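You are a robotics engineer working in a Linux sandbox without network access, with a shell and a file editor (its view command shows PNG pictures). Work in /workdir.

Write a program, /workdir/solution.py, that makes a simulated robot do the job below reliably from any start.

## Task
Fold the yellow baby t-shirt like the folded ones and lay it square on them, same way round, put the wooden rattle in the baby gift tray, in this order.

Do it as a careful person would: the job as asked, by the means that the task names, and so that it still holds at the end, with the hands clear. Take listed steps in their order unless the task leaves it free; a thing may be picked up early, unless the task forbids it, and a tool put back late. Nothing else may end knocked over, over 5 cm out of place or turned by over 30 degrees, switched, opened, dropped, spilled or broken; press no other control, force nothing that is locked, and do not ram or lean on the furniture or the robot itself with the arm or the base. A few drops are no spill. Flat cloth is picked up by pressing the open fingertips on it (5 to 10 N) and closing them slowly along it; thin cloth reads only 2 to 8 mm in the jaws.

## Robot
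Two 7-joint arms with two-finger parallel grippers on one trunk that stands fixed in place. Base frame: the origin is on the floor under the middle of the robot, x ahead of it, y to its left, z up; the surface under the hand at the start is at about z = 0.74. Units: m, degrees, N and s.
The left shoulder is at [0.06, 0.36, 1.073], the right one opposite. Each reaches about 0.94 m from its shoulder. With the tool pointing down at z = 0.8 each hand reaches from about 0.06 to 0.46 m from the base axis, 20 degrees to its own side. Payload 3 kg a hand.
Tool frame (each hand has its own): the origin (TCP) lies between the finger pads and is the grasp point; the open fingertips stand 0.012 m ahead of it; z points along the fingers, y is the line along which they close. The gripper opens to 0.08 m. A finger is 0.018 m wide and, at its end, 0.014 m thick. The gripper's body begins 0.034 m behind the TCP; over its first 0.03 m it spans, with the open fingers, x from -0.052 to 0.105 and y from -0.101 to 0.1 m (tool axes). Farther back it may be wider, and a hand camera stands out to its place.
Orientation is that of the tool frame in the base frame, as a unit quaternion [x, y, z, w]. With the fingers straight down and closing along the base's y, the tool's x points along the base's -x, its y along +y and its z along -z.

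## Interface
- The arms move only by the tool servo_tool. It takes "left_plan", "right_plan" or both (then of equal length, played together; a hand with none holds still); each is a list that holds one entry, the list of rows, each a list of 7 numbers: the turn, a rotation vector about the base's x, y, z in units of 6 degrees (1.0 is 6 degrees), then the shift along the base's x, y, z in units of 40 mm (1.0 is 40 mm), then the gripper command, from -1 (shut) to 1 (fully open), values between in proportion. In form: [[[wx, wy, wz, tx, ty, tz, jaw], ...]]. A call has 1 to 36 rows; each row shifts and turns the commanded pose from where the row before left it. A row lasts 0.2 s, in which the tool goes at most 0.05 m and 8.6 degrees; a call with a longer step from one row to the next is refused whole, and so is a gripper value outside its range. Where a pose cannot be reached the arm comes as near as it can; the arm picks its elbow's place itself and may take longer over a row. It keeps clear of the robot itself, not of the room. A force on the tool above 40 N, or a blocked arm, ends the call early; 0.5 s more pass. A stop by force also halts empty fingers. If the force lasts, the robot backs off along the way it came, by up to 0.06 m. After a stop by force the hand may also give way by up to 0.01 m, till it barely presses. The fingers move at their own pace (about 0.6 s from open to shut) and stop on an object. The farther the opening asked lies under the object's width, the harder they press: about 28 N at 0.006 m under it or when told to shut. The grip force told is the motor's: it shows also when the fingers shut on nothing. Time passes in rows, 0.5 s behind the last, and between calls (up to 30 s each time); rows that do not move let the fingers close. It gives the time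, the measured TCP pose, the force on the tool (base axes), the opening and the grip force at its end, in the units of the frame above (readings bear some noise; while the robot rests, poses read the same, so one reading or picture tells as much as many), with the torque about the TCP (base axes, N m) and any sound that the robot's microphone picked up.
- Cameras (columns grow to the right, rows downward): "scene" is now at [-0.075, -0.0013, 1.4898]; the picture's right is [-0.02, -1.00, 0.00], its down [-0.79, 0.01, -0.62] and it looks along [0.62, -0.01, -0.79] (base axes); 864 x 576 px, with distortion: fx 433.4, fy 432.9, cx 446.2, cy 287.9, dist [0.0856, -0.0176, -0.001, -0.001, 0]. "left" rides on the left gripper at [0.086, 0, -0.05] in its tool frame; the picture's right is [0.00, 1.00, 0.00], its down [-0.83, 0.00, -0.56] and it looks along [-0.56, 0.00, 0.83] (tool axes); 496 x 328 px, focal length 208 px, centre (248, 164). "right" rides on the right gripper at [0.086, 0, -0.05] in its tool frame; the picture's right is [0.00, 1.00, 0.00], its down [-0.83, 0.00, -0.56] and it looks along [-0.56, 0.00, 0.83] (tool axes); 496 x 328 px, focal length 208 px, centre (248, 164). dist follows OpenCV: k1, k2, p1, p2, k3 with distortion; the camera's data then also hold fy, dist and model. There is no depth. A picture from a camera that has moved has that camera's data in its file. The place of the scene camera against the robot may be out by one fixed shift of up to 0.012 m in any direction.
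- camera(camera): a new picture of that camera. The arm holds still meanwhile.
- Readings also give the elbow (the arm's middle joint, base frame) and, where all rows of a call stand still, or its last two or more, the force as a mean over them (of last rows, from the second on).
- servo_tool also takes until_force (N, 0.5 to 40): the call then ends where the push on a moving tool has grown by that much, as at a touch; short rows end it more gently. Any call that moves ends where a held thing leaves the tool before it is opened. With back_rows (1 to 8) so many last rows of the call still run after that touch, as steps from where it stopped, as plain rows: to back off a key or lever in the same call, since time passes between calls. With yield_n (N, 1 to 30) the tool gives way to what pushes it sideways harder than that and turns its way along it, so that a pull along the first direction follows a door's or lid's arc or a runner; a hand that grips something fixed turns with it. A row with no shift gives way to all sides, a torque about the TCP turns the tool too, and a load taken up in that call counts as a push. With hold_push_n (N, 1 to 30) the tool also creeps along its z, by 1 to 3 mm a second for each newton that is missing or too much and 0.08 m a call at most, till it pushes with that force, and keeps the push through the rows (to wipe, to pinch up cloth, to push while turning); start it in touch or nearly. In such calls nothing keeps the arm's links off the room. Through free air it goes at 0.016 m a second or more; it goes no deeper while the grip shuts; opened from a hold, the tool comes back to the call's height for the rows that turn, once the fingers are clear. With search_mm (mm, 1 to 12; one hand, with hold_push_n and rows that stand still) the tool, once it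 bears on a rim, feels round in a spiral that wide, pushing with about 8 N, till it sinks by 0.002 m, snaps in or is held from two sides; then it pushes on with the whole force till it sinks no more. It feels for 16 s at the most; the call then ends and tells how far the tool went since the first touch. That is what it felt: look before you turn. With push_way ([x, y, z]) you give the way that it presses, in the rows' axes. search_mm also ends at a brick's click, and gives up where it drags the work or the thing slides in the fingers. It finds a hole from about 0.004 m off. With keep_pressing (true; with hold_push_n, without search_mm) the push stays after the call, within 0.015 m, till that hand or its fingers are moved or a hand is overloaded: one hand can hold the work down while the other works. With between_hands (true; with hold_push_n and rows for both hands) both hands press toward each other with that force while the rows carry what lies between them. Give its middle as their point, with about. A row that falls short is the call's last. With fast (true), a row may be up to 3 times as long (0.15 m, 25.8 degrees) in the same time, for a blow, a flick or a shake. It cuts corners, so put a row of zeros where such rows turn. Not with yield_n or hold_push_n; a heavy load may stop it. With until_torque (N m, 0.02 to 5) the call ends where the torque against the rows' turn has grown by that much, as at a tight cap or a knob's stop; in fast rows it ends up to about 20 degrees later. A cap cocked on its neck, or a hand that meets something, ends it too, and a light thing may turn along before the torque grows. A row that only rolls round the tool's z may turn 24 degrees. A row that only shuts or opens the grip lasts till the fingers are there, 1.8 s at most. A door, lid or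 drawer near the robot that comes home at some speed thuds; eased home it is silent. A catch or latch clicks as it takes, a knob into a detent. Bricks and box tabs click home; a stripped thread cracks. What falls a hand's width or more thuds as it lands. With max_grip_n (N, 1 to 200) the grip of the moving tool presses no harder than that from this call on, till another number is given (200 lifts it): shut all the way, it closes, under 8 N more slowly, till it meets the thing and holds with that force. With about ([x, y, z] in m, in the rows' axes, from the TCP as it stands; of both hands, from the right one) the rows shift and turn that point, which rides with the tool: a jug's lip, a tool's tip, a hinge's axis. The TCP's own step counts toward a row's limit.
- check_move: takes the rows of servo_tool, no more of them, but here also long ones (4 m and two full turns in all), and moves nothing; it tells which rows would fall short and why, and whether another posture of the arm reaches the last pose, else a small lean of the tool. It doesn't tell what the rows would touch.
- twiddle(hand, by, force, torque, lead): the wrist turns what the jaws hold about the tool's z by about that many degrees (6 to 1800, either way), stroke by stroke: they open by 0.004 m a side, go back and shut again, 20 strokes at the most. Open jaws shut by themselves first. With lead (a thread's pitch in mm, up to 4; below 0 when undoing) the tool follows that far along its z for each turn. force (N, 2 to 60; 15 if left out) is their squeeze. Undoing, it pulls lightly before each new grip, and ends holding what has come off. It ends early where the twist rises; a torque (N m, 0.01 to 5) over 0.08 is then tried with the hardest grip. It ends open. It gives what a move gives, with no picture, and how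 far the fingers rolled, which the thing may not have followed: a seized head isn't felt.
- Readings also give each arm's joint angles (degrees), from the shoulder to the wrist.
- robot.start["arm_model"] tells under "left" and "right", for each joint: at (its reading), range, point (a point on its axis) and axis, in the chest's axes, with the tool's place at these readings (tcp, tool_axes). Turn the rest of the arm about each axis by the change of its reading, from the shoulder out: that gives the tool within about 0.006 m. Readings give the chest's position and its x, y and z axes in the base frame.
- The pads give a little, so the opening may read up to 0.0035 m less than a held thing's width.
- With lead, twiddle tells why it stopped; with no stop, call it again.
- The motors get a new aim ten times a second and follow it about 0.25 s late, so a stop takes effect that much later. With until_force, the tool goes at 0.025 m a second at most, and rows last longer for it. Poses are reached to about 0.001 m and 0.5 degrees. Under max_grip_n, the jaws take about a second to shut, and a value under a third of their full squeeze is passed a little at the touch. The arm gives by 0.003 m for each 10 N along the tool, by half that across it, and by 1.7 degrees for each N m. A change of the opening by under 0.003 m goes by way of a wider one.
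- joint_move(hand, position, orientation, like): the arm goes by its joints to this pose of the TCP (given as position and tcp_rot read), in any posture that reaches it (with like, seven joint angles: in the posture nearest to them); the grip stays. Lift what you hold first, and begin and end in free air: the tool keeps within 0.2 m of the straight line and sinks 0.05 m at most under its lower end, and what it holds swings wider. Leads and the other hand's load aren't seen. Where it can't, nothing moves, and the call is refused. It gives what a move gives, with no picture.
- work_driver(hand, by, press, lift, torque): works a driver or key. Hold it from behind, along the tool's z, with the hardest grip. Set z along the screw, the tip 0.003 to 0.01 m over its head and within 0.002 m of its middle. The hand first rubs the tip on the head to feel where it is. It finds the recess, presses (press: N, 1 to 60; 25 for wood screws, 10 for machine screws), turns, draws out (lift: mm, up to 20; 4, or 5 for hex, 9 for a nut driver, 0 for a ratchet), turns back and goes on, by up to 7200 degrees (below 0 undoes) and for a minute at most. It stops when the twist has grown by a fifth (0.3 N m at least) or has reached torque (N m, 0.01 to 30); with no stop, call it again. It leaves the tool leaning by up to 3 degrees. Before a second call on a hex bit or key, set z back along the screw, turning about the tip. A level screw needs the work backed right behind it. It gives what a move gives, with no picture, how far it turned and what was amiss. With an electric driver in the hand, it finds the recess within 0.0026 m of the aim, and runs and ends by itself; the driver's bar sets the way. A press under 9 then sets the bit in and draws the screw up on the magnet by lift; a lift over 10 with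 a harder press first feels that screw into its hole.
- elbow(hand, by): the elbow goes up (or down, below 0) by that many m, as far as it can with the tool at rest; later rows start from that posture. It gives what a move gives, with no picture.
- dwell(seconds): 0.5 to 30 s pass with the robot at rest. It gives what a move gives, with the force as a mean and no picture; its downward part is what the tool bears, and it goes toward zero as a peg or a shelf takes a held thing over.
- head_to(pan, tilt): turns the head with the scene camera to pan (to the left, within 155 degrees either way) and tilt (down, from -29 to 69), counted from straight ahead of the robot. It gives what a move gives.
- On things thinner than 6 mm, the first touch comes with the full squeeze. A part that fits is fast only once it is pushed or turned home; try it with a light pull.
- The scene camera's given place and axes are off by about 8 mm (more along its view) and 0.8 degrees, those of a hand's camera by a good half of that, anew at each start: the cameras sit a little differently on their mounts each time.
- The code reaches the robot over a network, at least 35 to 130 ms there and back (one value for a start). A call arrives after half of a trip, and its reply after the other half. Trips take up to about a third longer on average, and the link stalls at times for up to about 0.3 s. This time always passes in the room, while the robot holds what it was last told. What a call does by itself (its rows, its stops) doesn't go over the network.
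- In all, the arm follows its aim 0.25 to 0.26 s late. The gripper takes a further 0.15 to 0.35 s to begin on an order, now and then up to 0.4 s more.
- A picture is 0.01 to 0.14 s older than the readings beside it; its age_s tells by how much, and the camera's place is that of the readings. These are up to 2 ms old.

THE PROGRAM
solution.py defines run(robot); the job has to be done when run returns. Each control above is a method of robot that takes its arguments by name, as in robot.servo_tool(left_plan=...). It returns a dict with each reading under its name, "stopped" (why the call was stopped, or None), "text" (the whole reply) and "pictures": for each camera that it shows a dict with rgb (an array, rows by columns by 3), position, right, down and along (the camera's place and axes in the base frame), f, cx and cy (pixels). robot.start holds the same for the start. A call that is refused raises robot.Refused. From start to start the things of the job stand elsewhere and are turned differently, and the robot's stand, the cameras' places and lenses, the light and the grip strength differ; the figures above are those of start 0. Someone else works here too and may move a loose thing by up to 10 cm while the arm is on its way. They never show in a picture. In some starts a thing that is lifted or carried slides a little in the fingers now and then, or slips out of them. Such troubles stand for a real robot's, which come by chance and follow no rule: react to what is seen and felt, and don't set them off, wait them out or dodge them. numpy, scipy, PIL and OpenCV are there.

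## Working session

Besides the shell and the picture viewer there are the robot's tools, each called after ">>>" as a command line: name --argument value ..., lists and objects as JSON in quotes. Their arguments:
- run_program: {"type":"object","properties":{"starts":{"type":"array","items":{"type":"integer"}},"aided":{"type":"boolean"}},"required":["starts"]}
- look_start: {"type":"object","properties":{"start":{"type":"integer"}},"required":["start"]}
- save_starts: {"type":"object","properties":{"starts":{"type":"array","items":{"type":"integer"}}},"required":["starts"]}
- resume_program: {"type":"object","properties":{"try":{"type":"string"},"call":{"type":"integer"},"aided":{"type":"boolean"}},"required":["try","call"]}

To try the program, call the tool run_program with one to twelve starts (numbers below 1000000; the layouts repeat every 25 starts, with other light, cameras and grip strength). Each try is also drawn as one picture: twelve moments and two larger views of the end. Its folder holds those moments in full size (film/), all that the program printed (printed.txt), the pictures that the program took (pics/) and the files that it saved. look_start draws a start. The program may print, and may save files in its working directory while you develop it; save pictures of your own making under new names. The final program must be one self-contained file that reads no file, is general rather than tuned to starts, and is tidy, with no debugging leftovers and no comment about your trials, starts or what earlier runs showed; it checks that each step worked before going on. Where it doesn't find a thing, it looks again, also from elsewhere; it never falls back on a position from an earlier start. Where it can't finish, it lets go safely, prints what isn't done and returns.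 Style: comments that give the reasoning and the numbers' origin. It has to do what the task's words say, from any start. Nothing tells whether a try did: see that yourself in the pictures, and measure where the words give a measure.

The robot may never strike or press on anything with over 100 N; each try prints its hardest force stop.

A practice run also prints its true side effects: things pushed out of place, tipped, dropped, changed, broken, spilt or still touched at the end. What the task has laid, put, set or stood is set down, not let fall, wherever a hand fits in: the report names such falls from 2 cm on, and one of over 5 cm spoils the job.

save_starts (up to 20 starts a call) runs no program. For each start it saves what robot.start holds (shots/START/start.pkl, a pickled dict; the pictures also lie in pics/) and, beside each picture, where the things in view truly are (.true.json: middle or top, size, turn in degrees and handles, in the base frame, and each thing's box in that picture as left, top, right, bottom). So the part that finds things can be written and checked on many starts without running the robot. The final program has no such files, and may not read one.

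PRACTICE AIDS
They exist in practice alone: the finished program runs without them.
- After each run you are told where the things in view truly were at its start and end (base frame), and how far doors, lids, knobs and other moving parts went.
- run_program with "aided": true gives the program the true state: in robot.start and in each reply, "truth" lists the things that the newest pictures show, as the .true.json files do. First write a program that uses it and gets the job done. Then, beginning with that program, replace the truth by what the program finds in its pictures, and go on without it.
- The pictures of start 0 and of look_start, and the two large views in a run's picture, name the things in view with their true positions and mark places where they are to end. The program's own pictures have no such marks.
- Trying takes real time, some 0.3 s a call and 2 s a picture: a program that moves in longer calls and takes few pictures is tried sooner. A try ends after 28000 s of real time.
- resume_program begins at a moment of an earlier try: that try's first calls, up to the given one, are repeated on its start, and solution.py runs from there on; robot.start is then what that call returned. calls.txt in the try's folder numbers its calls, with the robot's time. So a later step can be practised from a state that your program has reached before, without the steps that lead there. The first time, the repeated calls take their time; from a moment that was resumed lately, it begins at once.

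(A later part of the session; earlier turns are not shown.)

```bash
cd /workdir && cat src/a_head.py && sed -n 1,330p src/d_job.py
```

```text
"""Fold the yellow t-shirt, lay it on the folded ones, then put the rattle in the tray.

The shirt is spread by the two corners that stick out farthest, taken by its hem and laid
face down. Its sides are folded in by the sleeves, its hem is brought up to the collar, and
the packet is carried by its fold and laid on the stack, which turns it front up.
Units are m, degrees and N, in the base frame unless said otherwise.
"""
from collections import namedtuple
from contextlib import suppress
from functools import partial

import cv2
import numpy as np
from scipy import ndimage
from scipy.optimize import least_squares
from scipy.spatial import cKDTree
from scipy.spatial.transform import Rotation

# ---- The robot, from its description.
HANDS = ("left", "right")
SIDE = {"left": 1, "right": -1}
OTHER = {"left": "right", "right": "left"}
SHOULDER = {hand: np.array([0.06, 0.36 * SIDE[hand], 1.073]) for hand in HANDS}
TABLE = 0.74
PARKED = {hand: np.array([0.45, 0.5 * SIDE[hand], TABLE + 0.3]) for hand in HANDS}     # clear of the view
CAMERA_AT = np.array([0.086, 0.0, -0.05])   # hand camera in the tool frame
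CAMERA_TILT = 34.0                          # its view against the fingers
OPEN, SHUT = 0.08, 0.0
MAX_ROWS = 36
TRIES = 5       # of each part of the job; a new try of the shirt starts with laying it out again
# From arm_model: the wrist's centre lies 0.207 behind the TCP and 0.088 to the side, and upper
# arm and forearm add up to 0.72, of which 0.69 can be used without stretching the elbow.
WRIST_BACK, WRIST_SIDE, ARM_REACH = 0.207, 0.088, 0.69

# ---- The things, measured from above. A shirt's own frame has u running from the collar to
# the hem and v to the left of that; each outline is given as its left half.
SHIRT_LENGTH, SHIRT_HALF_WIDTH = 0.34, 0.127
SLEEVE_TIP, SLEEVE_HEEL, ARMPIT = (0.083, 0.2), (0.148, 0.165), (0.14, SHIRT_HALF_WIDTH)
FOLD_AT = 0.073         # the side folds: half the width that the folded ones have at their fold
PACKET_LENGTH = 0.165   # half the shirt, less what the bend takes up
HEM = [(SHIRT_LENGTH, SHIRT_HALF_WIDTH), (SHIRT_LENGTH, -SHIRT_HALF_WIDTH)]
SHOULDER_SEAM = np.array([(0.04, 0.1), (0.055, 0.13), (0.1, 0.13), (0.1, 0.1)])     # where a sleeve is set in
COLLAR = [(0.014, 0.0), (0.011, 0.03), (0.0, 0.045)]
OPEN_HALF = COLLAR + [(0.037, 0.107), SLEEVE_TIP, SLEEVE_HEEL, ARMPIT, (SHIRT_LENGTH, SHIRT_HALF_WIDTH)]
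FOLDED_HALF = COLLAR + [(0.015, FOLD_AT), (SHIRT_LENGTH, FOLD_AT)]
PACKET_HALF = [(0.0, FOLD_AT), (PACKET_LENGTH, FOLD_AT)]
# The stack's frame lies in its middle, with u towards the collar.
STACK_HALF = [(0.078, 0.0), (0.086, 0.043), (0.068, 0.076), (0.045, 0.081), (-0.07, 0.071), (-0.086, 0.055)]
STACK_LENGTH, STACK_WIDTH, STACK_HEIGHT = 0.178, 0.163, 0.045
TRAY_LENGTH, TRAY_WIDTH, TRAY_HEIGHT, TRAY_FLOOR = 0.34, 0.215, 0.022, 0.005
BALL_RADIUS, HANDLE_RADIUS, HANDLE_END = 0.02, 0.0085, 0.085    # the last from the ball's middle
GRIP_AT = 0.036     # from the ball's middle; a finger there just misses the ball


class Trouble(Exception):
    """A step has not worked; the caller may look again and repeat it."""


# ------------------------------------------------------------------------------ geometry

def unit(vector):
    return vector / (np.linalg.norm(vector, axis=-1, keepdims=True) + 1e-12)


def heading(vector):
    return float(np.degrees(np.arctan2(vector[1], vector[0])))


def wrap(angle, middle=0.0, period=360.0):
    return (angle - middle + period / 2) % period - period / 2 + middle


class Frame:
    """A place and a direction on the table."""

    def __init__(self, origin, angle):
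        self.origin, self.angle = np.array(origin[:2], float), float(angle)
        c, s = np.cos(np.radians(angle)), np.sin(np.radians(angle))
        self.axes = np.array([[c, s], [-s, c]])

    def world(self, points):
        return np.asarray(points, float) @ self.axes + self.origin

    def local(self, points):
        return (np.asarray(points, float)[..., :2] - self.origin) @ self.axes.T

    def at(self, u, v, height):
        return np.append(self.world([u, v]), TABLE + height)

    def shifted(self, u, v=0.0, turn=0.0):
        return Frame(self.world([u, v]), self.angle + turn)


def whole(left, right=None):
    """Joins two half outlines to a polygon."""
    return np.array(left + [(u, -v) for u, v in reversed(right or left)])


# The shirt's outline after each step of the job.
OPEN_SHAPE, ONE_SIDE_IN, STRIP = whole(OPEN_HALF), whole(OPEN_HALF, FOLDED_HALF), whole(FOLDED_HALF)
PACKET, STACKED = whole(PACKET_HALF), whole(STACK_HALF)


def box(u0, u1, v0, v1):
    return np.array([(u0, v0), (u0, v1), (u1, v1), (u1, v0)])


def along(corners, closed=True, spacing=0.002):
    """Evenly spaced points on a polygon or an open line."""
    corners = np.asarray(corners, float)
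    if closed:
        corners = np.vstack([corners, corners[:1]])
    run = np.append(0, np.cumsum(np.linalg.norm(np.diff(corners, axis=0), axis=1)))
    at = np.arange(0, run[-1], spacing)
    return np.column_stack([np.interp(at, run, corners[:, k]) for k in (0, 1)])


def fit_outline(model, outline, frame, finest=0.004):
    """Moves the model's points onto the outline, in the end heeding only those that lie within about
    finest of it. Gives the frame and the share that fits."""
    tree = cKDTree(outline)
    for tolerance in np.geomspace(0.03, finest, 30):
        gap, index = tree.query(frame.world(model))
        weight = 1 / (1 + (gap / tolerance) ** 2) ** 2
        middle, target = np.average(model, 0, weight), np.average(outline[index], 0, weight)
        moment = ((model - middle) * weight[:, None]).T @ (outline[index] - target)
        angle = heading([np.trace(moment), moment[0, 1] - moment[1, 0]])
        frame = Frame(target, angle).shifted(*-middle)
    return frame, float(np.mean(tree.query(frame.world(model))[0] < 0.008))


def pointing(yaw=0.0, pitch=0.0, roll=0.0):
    """Fingers down. At yaw 0 they close along y with the camera on the robot's side; pitch
    swings their tips away from the camera's side, roll to the left of that."""
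    return Rotation.from_euler("ZYX", [yaw, -pitch, roll], degrees=True) * Rotation.from_quat([0, 1, 0, 0])


def nearest_hand(place):
    return min(HANDS, key=lambda hand: np.linalg.norm(place - SHOULDER[hand][:2]))


def overreach(hand, position, rotation):
    """By how much the wrist would lie beyond the arm's reach."""
    axis = rotation.apply([0, 0, 1])
    flange = position - WRIST_BACK * axis - SHOULDER[hand]
    depth = flange @ axis
    return np.hypot(depth, np.linalg.norm(flange - depth * axis) - WRIST_SIDE) - ARM_REACH


def tilted(rotation, way, angle):
    """Swings the fingertips towards a level direction."""
    return Rotation.from_rotvec(angle * unit(np.array([way[1], -way[0], 0.0])), degrees=True) * rotation


def lean_to_reach(hand, position, rotation):
    """Leans the tool away from its shoulder as far as the reach asks."""
    for lean in range(31):
        leant = tilted(rotation, position - SHOULDER[hand], lean)
        if overreach(hand, position, leant) <= 0:
            break
    return leant


# ------------------------------------------------------------------------------- the job

# Where and how a hand pinches; the frame's u points into the cloth.
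Spot = namedtuple("Spot", "frame rotation opening", defaults=(0.04,))


class Job:
    """The steps of the job. The bench is the free part of the table on which the shirt is folded."""

    def __init__(self, robot):
        self.arms = Arms(robot)
        self.mounts = {camera: np.zeros(6) for camera in HANDS + ("scene",)}
        self.stack = self.tray = self.bench = self.spread_bench = None

    # ---- Looking.

    def picture(self, camera):
        return Picture(self.arms.call("camera", camera=camera)["pictures"][camera], self.mounts[camera])

    def overview(self, height):
        """The whole table from the scene camera, with the hands out of the way."""
        self.arms.park()
        return Map(self.picture("scene"), height, (0.56, 0.0), (0.44, 0.7), 0.002)

    @staticmethod
    def camera_over(place, height, rotation):
        return Goal(np.append(place[:2], TABLE + height) - rotation.apply(CAMERA_AT), rotation, OPEN)

    def from_above(self, hand, place, height, ahead=0.0):
        """A hand's view from 0.4 m over a place, which takes in the whole shirt. The camera
        looks straight down where the arm's reach allows, else forward from nearer by."""
        self.arms.park(OTHER[hand])
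        for slant in range(0, 41, 5):
            spot = np.add(place, (ahead - 0.4 * np.tan(np.radians(slant / 2)), 0))
            goal = self.camera_over(spot, 0.4, pointing(0, slant - CAMERA_TILT))
            if overreach(hand, goal.position, goal.rotation) < 0:
                break
        self.arms.lift([hand], 0.12)
        self.arms.move({hand: goal}, {hand: Goal()})    # the row at rest outlasts the picture's age
        picture = self.picture(hand)
        self.arms.straighten(hand)
        return Map(picture, height, place, 0.3)

    def search(self, find, height):
        """Applies find to the overview and, as long as it fails, to the hands' views all over the table."""
        with suppress(Trouble):
            return find(self.overview(height))
        for place in [(x, y) for y in (0.05, 0.35, -0.25) for x in (0.45, 0.72)]:
            with suppress(Trouble):
                return find(self.from_above(nearest_hand(place), place, height))
        return find(self.overview(height))

    def see_cloth(self, place=None, height=0.008):
        """The shirt, seen from straight over its middle; place is where it is expected."""
        for _ in range(4):
            if place is None:
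                place = self.search(Cloth, height).middle
            hand = "right" if place[1] < 0.1 else "left"    # as far as the right camera gets over it
            plan = self.from_above(hand, place, height, 0.035)      # from there the fingers hide none of it
            expected, place = place, None
            with suppress(Trouble):
                cloth = Cloth(plan)
                place = cloth.middle
                if np.linalg.norm(place - expected) < 0.05:
                    return cloth
        raise Trouble("the yellow shirt cannot be seen whole")

    def see_shirt(self, frame, shape):
        """The shirt and the frame in which it comes nearest to the shape."""
        cloth = self.see_cloth(frame.world((shape.min(0) + shape.max(0)) / 2), 0.015 if shape is PACKET else 0.008)
        return cloth, cloth.fit(shape, frame)

    def see_stack(self):
        """Finds the stack and its tray anew, as they may have been moved."""
        rough = self.search(find_stack, STACK_HEIGHT)
        plan = self.from_above("left", rough.origin, STACK_HEIGHT - 0.005)      # its edges are rounded
        self.stack = find_stack(plan)
        play = (TRAY_LENGTH - STACK_LENGTH) / 2, (TRAY_WIDTH - STACK_WIDTH) / 2
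        self.tray = find_tray(Map(plan.picture, TRAY_HEIGHT, self.stack.origin, 0.3), self.stack, play)

    def follow_tray(self, picture):
        """Keeps track of the tray, and of the covered stack in it, should someone have moved it."""
        with suppress(Trouble):
            tray = find_tray(Map(picture, TRAY_HEIGHT, self.tray.origin, 0.3), self.tray, (0.1, 0.1))
            if np.linalg.norm(tray.origin - self.tray.origin) > 0.008:      # two views agree to about 0.002
                self.stack = tray.shifted(*self.tray.local(self.stack.origin), self.stack.angle - self.tray.angle)
                self.tray = tray

    def see_stacked(self):
        """The shirt where it lies on the stack; folded, it is 0.013 thick at its edges."""
        plan = self.from_above("left", self.stack.origin, STACK_HEIGHT + 0.013)
        self.follow_tray(plan.picture)
        return Cloth(plan)

    def survey(self):
        """Calibrates the cameras and finds the tray."""
        pictures = {hand: [] for hand in HANDS}
        self.arms.lift(HANDS, 0.25)
        for yaw, slant in ((0, 0), (60, 0), (-60, 0), (0, 30)):
            self.arms.move({hand: self.camera_over((0.45, 0.28 * SIDE[hand]), 0.4, pointing(yaw, slant - CAMERA_TILT))
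                            for hand in HANDS}, {"left": Goal()})
            for hand in HANDS:
                pictures[hand].append(self.picture(hand).data)
        self.mounts = {hand: fit_mount(pictures[hand]) for hand in HANDS} | {"scene": np.zeros(6)}
        self.arms.call("head_to", pan=-3, tilt=52)      # towards the middle of the table
        self.see_stack()
        with suppress(Trouble):
            # Turn the scene camera's view so that it shows the stack where the hand's camera does.
            plan = self.overview(STACK_HEIGHT)
            seen, known = (unit(frame.at(0, 0, STACK_HEIGHT) - plan.picture.position)
                           for frame in (find_stack(plan), self.stack))
            self.mounts["scene"][:3] = np.cross(seen, known) @ plan.picture.axes

    def over_tray(self, points, margin):
        return np.all(np.abs(self.tray.local(points)) < (TRAY_LENGTH / 2 + margin, TRAY_WIDTH / 2 + margin), axis=-1)

    # ---- Holding cloth.

    def pinch(self, cloth, spots, height=0.023, bite=0.0, doubt=0.0):
        """Pinches the cloth at a Spot for each hand. Bare table stops the TCP 0.012 over it, so the way
        down from height is gone by force. The cloth may lie higher by as much as doubt. A hand that gets
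        less thickness than bite tries once more."""
        def over(level, step=0.04):
            # Tilted a little, the outer finger stands on the table and the cloth cannot slide under it.
            return {hand: Goal(frame.at(0, 0, level), tilted(rotation, frame.axes[0], 3), opening, step)
                    for hand, (frame, rotation, opening) in spots.items()}

        def deeper(hand, way):
            return spots[hand]._replace(frame=spots[hand].frame.shifted(way))

        if len(spots) == 1:
            self.arms.park("left")
        else:
            # The hands turn while they are still well apart. Each forearm bulges 0.135 inward at the
            # wrist, so for work close together the elbows go out, which turns the bulges to the back.
            self.arms.move({hand: goal._replace(position=goal.position + (-0.03, 0.12 * SIDE[hand], 0))
                            for hand, goal in over(height + 0.16).items()})
            if np.linalg.norm(spots["left"].frame.origin - spots["right"].frame.origin) < 0.155:
                self.arms.swing_elbow("left", 35)
                self.arms.swing_elbow("right", 20)
        self.arms.move(over(height + 0.1 + doubt / 2))
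        if not cloth.still_lies(self.picture("right"), spots["right"].frame.origin):
            raise Trouble("the shirt has been moved")
        for _ in range(4):
            self.arms.move(over(height + doubt + 0.03), over(height + doubt + 0.015, 0.016))
            self.arms.move(over(height, 0.016), until_force=10)
            first = max(spots, key=self.arms.push)
            if self.arms.position(first)[2] > TABLE + height + doubt + 0.005:
                # Stopped this high, a finger stands on the tray's rim; closing, it would drag the tray along.
                spots = spots | {first: deeper(first, 0.008)}
                self.arms.lift(spots, height + doubt + 0.04)
                continue
            # A hard squeeze makes thin cloth cling to the pads; a gentle one stalls on thick folds.
            still = {hand: Goal(rows=2) for hand in spots}
            self.arms.move(still, {hand: Goal(opening=SHUT) for hand in spots}, still, hold_push_n=8, max_grip_n=7)
            if any(self.arms.width(hand) > 0.007 for hand in spots):
                self.arms.move(still, still, max_grip_n=14)
            if any(self.arms.width(hand) > 0.013 for hand in spots):      # the whole packet reads under 0.01
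                raise Trouble("the fingers have caught more than the cloth")
            # A hand that has caught little or nothing takes a deeper bite.
            spots = {hand: deeper(hand, 0.003 if self.arms.holds(hand) else 0.006) for hand in spots
                     if not self.arms.holds(hand) or self.arms.width(hand) < bite}
            if not spots:
                return
            bite = 0.0
            with suppress(Trouble):     # what it barely holds may slide out before it opens
                self.arms.move({hand: Goal(self.arms.position(hand) + (0, 0, 0.008)) for hand in spots})
            self.arms.move({hand: Goal(opening=0.014, rows=3) for hand in spots})
            self.arms.lift(spots, height + doubt + 0.04)
        raise Trouble("the fingers have not caught the cloth")

    @staticmethod
    def pair(frame, half, u, height, tilt=0.0, step=0.025):
        """Both hands side by side, closing along u and tilted towards it. Back to back, with their
        cameras outward and leaning apart, they come near enough to each other for the folded shirt."""
        way = 1 if abs(wrap(frame.angle)) < 90 else -1
        apart = np.degrees(np.arcsin((0.136 - half) / WRIST_BACK))      # the wrists need 0.272 between them
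        # Where there is room, the arm that reaches across leans more; at 25 degrees a camera meets the table.
        across = np.clip(40 * frame.origin[1], -5, 5) * (apart < 15)
        goals = {}
        for hand, side in SIDE.items():
            rotation = pointing(wrap(frame.angle, 0, 180) - 90 * side, np.clip(apart - side * across, 0, 22))
            goals[hand] = Goal(frame.at(u, way * side * half, height), tilted(rotation, frame.axes[0], tilt), step=step)
        return goals

    def sweep(self, frame, half, *stations, step=0.025):
        """Takes the pair of hands through stations of (u, height) or (u, height, tilt)."""
        self.arms.move(*(self.pair(frame, half, *station, step=step) for station in stations))

    def release(self, opening):
        self.arms.move({hand: Goal(opening=opening, rows=2) for hand in HANDS})

    def pinch_end(self, cloth, frame, u, height=0.023, opening=0.04, bite=0.0):
        """Pinches both corners of the end that lies about at u, with the outer fingers 0.007 beyond
        it. Gives the frame of that end and half the distance between the hands."""
        inside = frame.shifted(u - 0.025)
        left, right = (cloth.edge(inside.shifted(0, 0, turn)) for turn in (90, -90))
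        # The grippers' bodies reach 0.052 towards each other.
        inside, half = inside.shifted(-0.01, (left - right) / 2), max((left + right) / 2 - 0.014, 0.058)
        goals = self.pair(inside, half, 0, 0)
        lanes = {hand: Frame(goal.position, frame.angle) for hand, goal in goals.items()}
        ends = {hand: cloth.edge(Frame(0.85 * lane.origin + 0.15 * inside.origin, frame.angle), 0.012)
                for hand, lane in lanes.items()}
        end = np.mean(list(ends.values()))
        # As nearly abreast as the bites allow, since bringing them abreast later skews the cloth.
        edges = {hand: lanes[hand].shifted(np.clip(end, ends[hand] - 0.003, ends[hand] + 0.003)) for hand in HANDS}
        self.pinch(cloth, {hand: Spot(edges[hand].shifted(0.007 - opening / 2, 0, 180), goals[hand].rotation, opening)
                           for hand in HANDS}, height, bite)
        return inside.shifted(end), half

    # ---- Laying the shirt out.

    def shake_out(self, cloth):
        """Lifts the shirt by its leftmost corner, shakes it and draws it out to the right, which also
        makes its sides change places."""
        spots = [tip.shifted(0.017) for _, tip, bend in sharp_corners(cloth) if bend > 35]
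        spots = [spot for spot in spots if can_pinch("right", spot.origin) and not self.over_tray(spot.origin, 0.04)]
        if not spots:
            # Near the tray's rim the fingers might take that along, so cloth on the tray is taken well inside.
            cloth = self.see_stacked()
            inner = cloth.plan.points[cloth.plan.morph(cloth.mask, cv2.MORPH_ERODE, 0.04)]
            inner = inner[self.over_tray(inner, -0.06)]
            spots = [Frame(point, -90) for point in inner[::50] if can_pinch("right", point)]
        if not spots:
            raise Trouble("the shirt lies out of reach")
        spot = max(spots, key=lambda spot: spot.origin[1])
        self.pinch(cloth, {"right": Spot(spot, pointing(wrap(spot.angle + 90, 30, 180)))},
                   doubt=0.07 * self.over_tray(spot.origin, 0.1))

        def over(v, height, step=0.04):
            return {"right": Goal(self.bench.at(0.17, v, height), pointing(self.bench.angle), step=step)}

        # It hangs 0.42 long at most.
        self.arms.move({"right": Goal(spot.at(0.05, 0, 0.4), step=0.03)}, over(0.05, 0.5))
        self.arms.move(*[over(0.05, 0.45, 0.05), over(0.05, 0.5, 0.05)] * 4)
        self.arms.move(over(0.17, 0.4), over(0.12, 0.3), over(-0.16, 0.06), over(-0.19, 0.03, 0.02))
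        self.arms.move({"right": Goal(opening=0.04, rows=2)}, over(-0.19, 0.16))

    def corner_spot(self, cloth, corner):
        """The Spot for a heap's corner, or None. To miss the tray it moves along the edge, as far as
        a cuff goes, and the jaws open less. A finger is 0.014 thick and 0.018 wide."""
        frame = Frame(corner.origin, corner.angle)
        inward = np.sign(frame.local(cloth.points.mean(0)))
        for shift, opening in np.linspace((0, 0.04), (0.05, 0.022), 26):
            moved, reach = frame.shifted(0, shift * inward[1], 90 * inward[1]), opening / 2 + 0.014
            if not self.over_tray(moved.world(along(box(-reach, reach, -0.009, 0.009))), 0.003).any():
                return Spot(moved, pointing(corner.angle, 8 * inward[0]), opening)
        return None

    def spread(self, cloth, corners, spots):
        """Takes the heap by two corners, stretches it and draws it out on the table. Gives the
        places where the corners have been laid."""
        self.pinch(cloth, spots)
        bench, held = self.spread_bench, {hand: spot.frame.origin for hand, spot in spots.items()}
        middle = (held["left"] + held["right"]) / 2
        # No two corners are nearer than 0.22 along the cloth.
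        wider = np.clip(0.11 / np.linalg.norm(held["left"] - middle), 0.95, 1.15)

        def raised(left, right, step):
            return {hand: Goal(np.append(middle + wider * (held[hand] - middle), TABLE + height),
                               tilted(pointing(corners[hand].angle), middle - held[hand], 9), step=step)
                    for hand, height in zip(HANDS, (left, right))}

        # Each corner is turned to open towards the other hand, so that the cloth is not wrung.
        yaws = {hand: np.clip(corner.angle + wrap(bench.angle - 90 * SIDE[hand] - corner.inward), -75, 75)
                for hand, corner in corners.items()}

        def abreast(u, half, height, step=0.03):
            return {hand: Goal(bench.at(u, side * half, height), pointing(yaws[hand], 0, -5 * side), step=step)
                    for hand, side in SIDE.items()}

        def span():
            # Half the distance between the hands, less what they go on after the cloth comes taut.
            return np.linalg.norm(self.arms.position("left") - self.arms.position("right")) / 2 - 0.008

        # Lifted slack and lopsided, whatever lies across the line between the hands slides off it.
        self.arms.move(raised(0.08, 0.11, 0.02))
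        taut = self.arms.move(raised(0.23, 0.39, 0.03), until_force=4)
        self.arms.move(abreast(0.14, span() if taut else max(span(), 0.125), 0.36))
        self.arms.move(abreast(0.14, SLEEVE_TIP[1] + 0.01, 0.36, 0.005), until_force=3, max_grip_n=15)
        half = span()
        # Held by its sleeves it hangs about 0.27 long. Once it touches, the hands go forward as they sink.
        self.arms.move(abreast(0.03, half, 0.29), abreast(0.07, half, 0.24), abreast(0.27, half, 0.06),
                       abreast(0.3, half, 0.03, 0.02))
        self.arms.move({hand: Goal(opening=0.04, rows=2) for hand in HANDS}, abreast(0.3, half, 0.16))
        self.arms.snap()
        return {hand: bench.world([0.3, SIDE[hand] * half]) for hand in HANDS}

    def open_up(self, cloth, last):
        """One move towards bringing the hem to light. last is what spread gave the time before."""
        twisted = last and cloth.area < 0.04      # spread by any two corners, it should cover 0.06
        if not twisted and self.over_tray(cloth.points, 0).mean() < 0.2:
            # Only what is yellow from both sides lies low; high folds shift with the view.
            plans = [self.from_above("right", cloth.middle, 0.006, ahead) for ahead in (0.04, -0.08)]
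            low = Cloth(plans[0], plans[0].largest(plans[0].yellow() & (plans[1].yellow() | plans[1].hidden())))
            for corners in far_corners(low):
                # The same two corners again would only give the same result.
                fresh = not last or any(np.linalg.norm(corners[hand].origin - last[hand]) > 0.09 for hand in HANDS)
                spots = {hand: self.corner_spot(low, corner) for hand, corner in corners.items()}
                if fresh and all(spots.values()):
                    return self.spread(low, corners, spots)
        return self.shake_out(cloth)

    def turn_over(self, cloth, frame):
        """Hangs the shirt up by its hem's corners and draws it onto the bench, collar first. It
        comes to lie on its other side if the hem lay towards the robot."""
        hem, half = self.pinch_end(cloth, frame, SHIRT_LENGTH)
        self.sweep(hem, half, (-0.026, 0.06))
        half += 0.002       # this keeps the hem taut
        # Drawn up aslant, the sleeves droop towards the robot, so they will not end up under the shirt.
        self.sweep(self.bench, half, (0.0, 0.18), (-0.035, 0.26), (-0.035, 0.38), step=0.03)
        # The collar touches with the hands a shirt's length up; from there they go forward as far as they sink.
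        self.sweep(self.bench, half, (-0.025, 0.335), (0.035, 0.27), (0.25, 0.06), (0.312, 0.024), step=0.03)
        self.release(0.02)
        self.sweep(self.bench, half, (0.355, 0.021), step=0.012)       # this unrolls the pinched edge
        self.sweep(self.bench, half, (0.34, 0.16), step=0.04)
        return self.see_shirt(self.bench, OPEN_SHAPE)

    def brush_out(self, sleeve):
        """Pushes a sleeve open that lies folded on top. The fingertips pass just over the body's two
        layers, and rise at the cuff so as not to drag the shirt along."""
        hand = nearest_hand(sleeve.origin)
        self.arms.park(OTHER[hand])
        rotation = pointing(wrap(sleeve.angle, 0, 180))
        self.arms.move({hand: Goal(sleeve.at(-0.11, 0, 0.12), rotation, 0.012)}, max_grip_n=200)
        self.arms.move({hand: Goal(sleeve.at(-0.11, 0, 0.03))})
        self.arms.move(*({hand: Goal(sleeve.at(u, 0, height), step=0.012)}
                         for u, height in ((-0.105, 0.021), (-0.05, 0.019), (-0.015, 0.027), (0.015, 0.027))),
                       {hand: Goal(sleeve.at(0.015, 0, 0.12))})
```

```bash
cd /workdir && sed -n 330,560p src/d_job.py
```

```text
    def lay_out(self):
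        """Brings the shirt, however it lies, to lie open and face down on the bench."""
        cloth, last, layings = self.see_cloth(), None, 0
        for _ in range(14):     # a loose heap needs two moves, a twisted one many more
            frame, turn = find_hem(cloth), 90
            corners = sorted(frame.world(HEM), key=lambda corner: -corner[1]) if frame else []
            if corners and layings < 3 and all(map(can_pinch, HANDS, corners)):
                # Face up, the hem has to lie towards the robot, face down away from it. While a fold may
                # hide the print, either will do.
                face_up = cloth.flower() is not None
                sure = face_up or cloth.matches(OPEN_SHAPE, frame)
                turn = abs(wrap(self.bench.angle + 180 * face_up - frame.angle, 0, 360 if sure else 180))
            if turn > 35:       # more than the pair of hands can turn it
                last, layings = self.shake_out(cloth) if turn > 130 else self.open_up(cloth, last), 0
                cloth = self.see_cloth(self.spread_bench.world([0.2, 0]))
                continue
            cloth, frame = self.turn_over(cloth, frame)
            layings += 1
            if cloth.flower() is not None or not cloth.matches(OPEN_SHAPE, frame):
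                continue
            for side in SIDE.values():
                sleeve, is_open = find_sleeve(cloth, frame, side)
                # Where the shoulder itself is pleated, the fingers would catch on its six layers.
                if not is_open and cloth.covers(frame.world(SHOULDER_SEAM * (1, side))) > 0.95:
                    self.brush_out(sleeve)
                    cloth, frame = self.see_shirt(frame, OPEN_SHAPE)
            # A cuff that is still turned over after three layings does little harm inside the packet.
            neat = layings == 3 or all(find_sleeve(cloth, frame, side)[1] for side in SIDE.values())
            if neat and cloth.matches(OPEN_SHAPE, frame):
                return cloth, frame
        raise Trouble("the shirt does not come to lie open")

    # ---- Folding.

    def turn_in(self, cloth, frame, side, spot, held, slant, top, low):
        """Pinches the edge at a spot and carries it, over the height top and down to low, to its mirror
        image in the side's fold line. held is where the cloth leaves the fingers and slant is the edge's
        angle, both in the open shirt."""
        start, end = frame.local(spot.origin), np.array([held[0], side * (2 * FOLD_AT - 0.003) - held[1]])
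        first, last = wrap(spot.angle + 90, frame.angle, 180), frame.angle + side * slant
        self.pinch(cloth, {"right": Spot(spot, pointing(first))})

        def way(share, height, step=0.02):
            return {"right": Goal(frame.at(*(start + share * (end - start)), height),
                                  pointing(first + share * (last - first), 0, 8 * side * share), step=step)}

        self.arms.move(way(0.06, 0.04), way(0.28, top - 0.003), way(0.55, top),
                       way(0.9, low + 0.022), way(1, low + 0.014))
        # Sliding off unrolls the pinched edge; fingers that pressed meanwhile would drag the whole shirt.
        touched = self.arms.move(way(1, low, 0.004), until_force=1.2)
        height = self.arms.position("right")[2] - TABLE + (0.006 if touched else 0.002)
        beyond = end - (0, side * 0.03)
        self.arms.move({"right": Goal(frame.at(*end, height), opening=self.arms.width("right") + 0.01, rows=3)},
                       {"right": Goal(frame.at(*beyond, height + 0.002), step=0.012)},
                       {"right": Goal(frame.at(*beyond, 0.14))})

    def fold_side(self, side, cloth, frame):
        """Turns a side in by its cuff, and then its hem's corner if that has not come along."""
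        shape = ONE_SIDE_IN if side < 0 else STRIP
        sleeve = find_sleeve(cloth, frame, side)[0].shifted(-0.06)
        spot = sleeve.shifted(cloth.edge(sleeve) - 0.013, 0, 180)
        # Laid 0.008 nearer to the collar, the sleeve keeps the side seam taut. Lifted higher than
        # 0.8 of the flap's width, it would drag the shirt. The second sleeve comes to lie on the first.
        held = frame.local(spot.world([0.018, 0])) - (0.008, 0)
        self.turn_in(cloth, frame, side, spot, held, -heading(np.subtract(SLEEVE_HEEL, SLEEVE_TIP)),
                     np.clip(0.8 * (side * held[1] - FOLD_AT), 0.05, 0.07), 0.026 if side < 0 else 0.031)
        cloth, frame = self.see_shirt(frame, shape)
        for _ in range(2):
            tips = [tip for _, tip, bend in sharp_corners(cloth)
                    if bend > 40 and np.all(frame.local(tip.origin) * (1, side) > (0.2, FOLD_AT + 0.013))]
            if not tips or cloth.covers(frame.world(box(0.05, 0.14, side * 0.1, side * 0.14))) > 0.3:
                break       # nothing sticks out, or the sleeve itself still does
            tip = max(tips, key=lambda tip: side * frame.local(tip.origin)[1])
            spot = tip.shifted(0.017)
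            held = SHIRT_LENGTH - 0.028, frame.local(spot.origin)[1] + side * 0.004
            self.turn_in(cloth, frame, side, spot, held, 45, 0.055, 0.024)
            cloth, frame = self.see_shirt(frame, shape)
        return cloth, frame

    def fold_up(self, cloth, frame):
        """Brings the hem to the collar: high enough to pass over the sleeves, yet never half the shirt's
        length from the fold, which would drag the lower half. The fingers then slide off the hem's edge."""
        hem, half = self.pinch_end(cloth, frame, SHIRT_LENGTH)
        self.sweep(hem, half, (-0.03, 0.05))
        half += 0.002
        self.sweep(frame, half, (0.25, 0.105), (0.16, 0.11, -4), (0.06, 0.065, -8), (0.032, 0.04, -8))
        self.release(0.02)
        self.sweep(frame, half, (0.005, 0.042, -8), step=0.012)
        self.sweep(frame, 0.07, (0.007, 0.08, -8), (0.06, 0.16), step=0.04)
        return self.see_shirt(frame, PACKET)

    def carry(self, cloth, frame, level=0.0):
        """Lifts the packet by its fold, which holds all its layers, and draws it over the stack's far
        edge, which keeps them straight. The collar comes to lie at that end, and the front on top.
        level is the height of what the packet lies on now."""
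        if not level:
            self.see_stack()
        # A bite under 0.0048 thick lacks a layer, whose corner would swing out on the way.
        fold, half = self.pinch_end(cloth, frame, PACKET_LENGTH, level + 0.027, 0.035, 0.0048)
        self.sweep(fold, half, (-0.025, level + 0.06))
        self.sweep(fold, half, (-0.11, level + 0.18), (-0.11, 0.27))
        # Hanging a packet's length, it clears the stack from 0.27, and goes down 0.026 beyond its far edge.
        self.sweep(self.stack, half, (0.115, 0.27), (0.115, 0.18))
        self.sweep(self.stack, half, (0.05, 0.165), (0.0, 0.143))
        # The last 0.029 to the near edge is cloth that the fingers have gathered; sliding off lays it out.
        self.sweep(self.stack, half, (-0.035, 0.108), (-0.054, 0.087), (-0.06, 0.074), step=0.015)
        self.release(0.03)
        self.sweep(self.stack, half, (-0.078, 0.086), (-0.078, 0.16), step=0.015)
        cloth = self.see_stacked()
        return cloth, cloth.fit(STACKED, self.stack)

    def checked(self, step, before, after, cloth, frame):
        """Does a step that takes the shirt from one shape to the next, again if it still has the first."""
        for _ in range(3):
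            try:
                result = step(cloth, frame)
                if result[0].matches(after, result[1]):
                    return result
            except Trouble:
                self.arms.let_go()
            cloth, frame = self.see_shirt(frame, before)
            if not cloth.matches(before, frame):
                break
        raise Trouble("the shirt has come out of shape")

    def shirt(self):
        """Folds and stacks the shirt, and checks the result against the folded ones."""
        self.bench, self.spread_bench = choose_bench(self.overview(0), self.search(Cloth, 0), self.tray)
        cloth, frame = self.lay_out()
        shapes = OPEN_SHAPE, ONE_SIDE_IN, STRIP, PACKET, STACKED
        steps = partial(self.fold_side, -1), partial(self.fold_side, 1), self.fold_up, self.carry
        for step, before, after in zip(steps, shapes, shapes[1:]):
            cloth, frame = self.checked(step, before, after, cloth, frame)

        def lies_square(shift, turn):
            return (np.linalg.norm(frame.origin - self.stack.origin) < shift
                    and abs(wrap(frame.angle - self.stack.angle)) < turn)

        # At 0.015 or 9 degrees a corner overhangs by less than a finger's width.
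        for _ in range(2):
            if cloth.matches(STACKED, frame) and not lies_square(0.015, 9):
                cloth, frame = self.carry(cloth, frame.shifted(PACKET_LENGTH / 2, 0, 180), STACK_HEIGHT)
        around = cloth.plan.morph(cloth.mask, cv2.MORPH_DILATE, 0.12) & ~cloth.mask
        uncovered = cloth.plan.morph(cloth.plan.green() & around, cv2.MORPH_OPEN, 0.04)
        flower = cloth.flower()
        if not (cloth.matches(STACKED, frame) and lies_square(0.02, 12)) or uncovered.any():
            raise Trouble("the shirt does not lie square on the folded ones")
        if flower is None or frame.local(flower)[0] > 0:
            raise Trouble("the shirt does not lie the same way round as the folded ones")

    # ---- The rattle.

    def pick_rattle(self, rattle):
        """Takes the rattle by its handle, next to the ball, where its weight is. Gives the hand, its
        yaw and the frame of the grip."""
        hand = nearest_hand(rattle.origin)
        self.arms.park(OTHER[hand])
        yaw = wrap(rattle.angle, -45 * SIDE[hand], 180)     # near the middle of the wrist's range

        def aim(back, opening, step=0.04):
            # Drawn back along its fingers, the hand keeps the rattle in view however far it has to lean.
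            place = rattle.at(GRIP_AT, 0, 0.021)
            rotation = lean_to_reach(hand, place, pointing(yaw))
            return {hand: Goal(place - rotation.apply([0, 0, back]), rotation, opening, step)}

        # The overview may be 0.03 off, and the rattle may roll or be moved. Two close looks agree to 0.006.
        sightings = []
        for back in (0.16, 0.09, 0.12, 0.2):
            self.arms.move(aim(back, OPEN), {hand: Goal()})
            with suppress(Trouble):     # on wood like its own, a look may miss it
                rattle = find_rattle(Map(self.picture(hand), BALL_RADIUS, rattle.origin, 0.2))
                yaw = wrap(rattle.angle, yaw, 180)
                sightings.append(rattle.world([GRIP_AT, 0]))
            if len(sightings) > 1 and np.linalg.norm(sightings[-1] - sightings[-2]) < 0.01:
                break
        if not sightings:
            raise Trouble("the hand's camera does not find the rattle")
        self.arms.move(aim(0.06, 0.04), aim(0.027, 0.04, 0.02))
        self.arms.move(aim(0.0, 0.04, 0.005), until_force=4)
        self.arms.move({hand: Goal(opening=SHUT)}, {hand: Goal(rows=2)}, max_grip_n=200)
        if abs(self.arms.width(hand) - 2 * HANDLE_RADIUS) > 0.003:      # about what the pads give
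            raise Trouble("the fingers have not caught the rattle's handle")
        return hand, yaw, rattle.shifted(GRIP_AT)

    def rattle(self):
        """Lays the rattle on the tray's floor beside the stack, and checks that it lies within the rim."""
        hand, yaw, grip = self.pick_rattle(self.search(find_rattle, BALL_RADIUS))
        # It goes across the tray's free end, where the opening fingers just miss the rim.
        turn = wrap(self.tray.angle + 90, -90 * SIDE[hand], 180) - yaw
        free = -np.sign(self.tray.local(self.stack.origin)[0])
        spot = self.tray.world([free * (TRAY_LENGTH / 2 - 0.045), 0])

        def over(place, height, turned, step=0.03):
            return {hand: Goal(np.append(place, TABLE + height), pointing(yaw + turned * turn), step=step)}

        # It is carried low and round the stack, by the bare bench's side if the arm reaches that.
        ends = np.clip(self.stack.local([grip.origin, spot])[:, 0], -0.18, 0.18)
        way = min((self.stack.world([(u, v) for u in ends]) for v in (-0.18, 0.18)),
                  key=lambda way: (not can_pinch(hand, way[0]), np.linalg.norm(way[1] - self.bench.origin)))
        self.arms.move(over(grip.origin, 0.085, 0), over(way[0], 0.085, 0.3),
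                       over(way[1], 0.08, 1), over(spot, 0.07, 1))
        self.arms.move(over(spot, TRAY_FLOOR + 0.016, 1, 0.004), until_force=3)
        self.arms.move({hand: Goal(opening=self.arms.width(hand) + 0.014, rows=3)}, over(spot, 0.16, 1, 0.02))
        plan = self.from_above("left", self.tray.origin, TRAY_FLOOR + BALL_RADIUS)
        self.follow_tray(plan.picture)
        if not self.over_tray(find_rattle(plan).world([(-BALL_RADIUS, 0), (HANDLE_END, 0)]), 0).all():
            raise Trouble("the rattle does not lie in the tray")
        self.arms.park()


def run(robot):
    job = Job(robot)
    both = "the shirt is not folded and stacked, and the rattle is not in the tray"
    for step, undone in ((job.survey, both), (job.shirt, both), (job.rattle, "the rattle is not in the tray")):
        for _ in range(TRIES):
            try:
                step()
                break
            except Trouble as trouble:
                reason = trouble
                job.arms.let_go()
        else:
            print(f"Not done: {undone} ({reason}).")
            return
```

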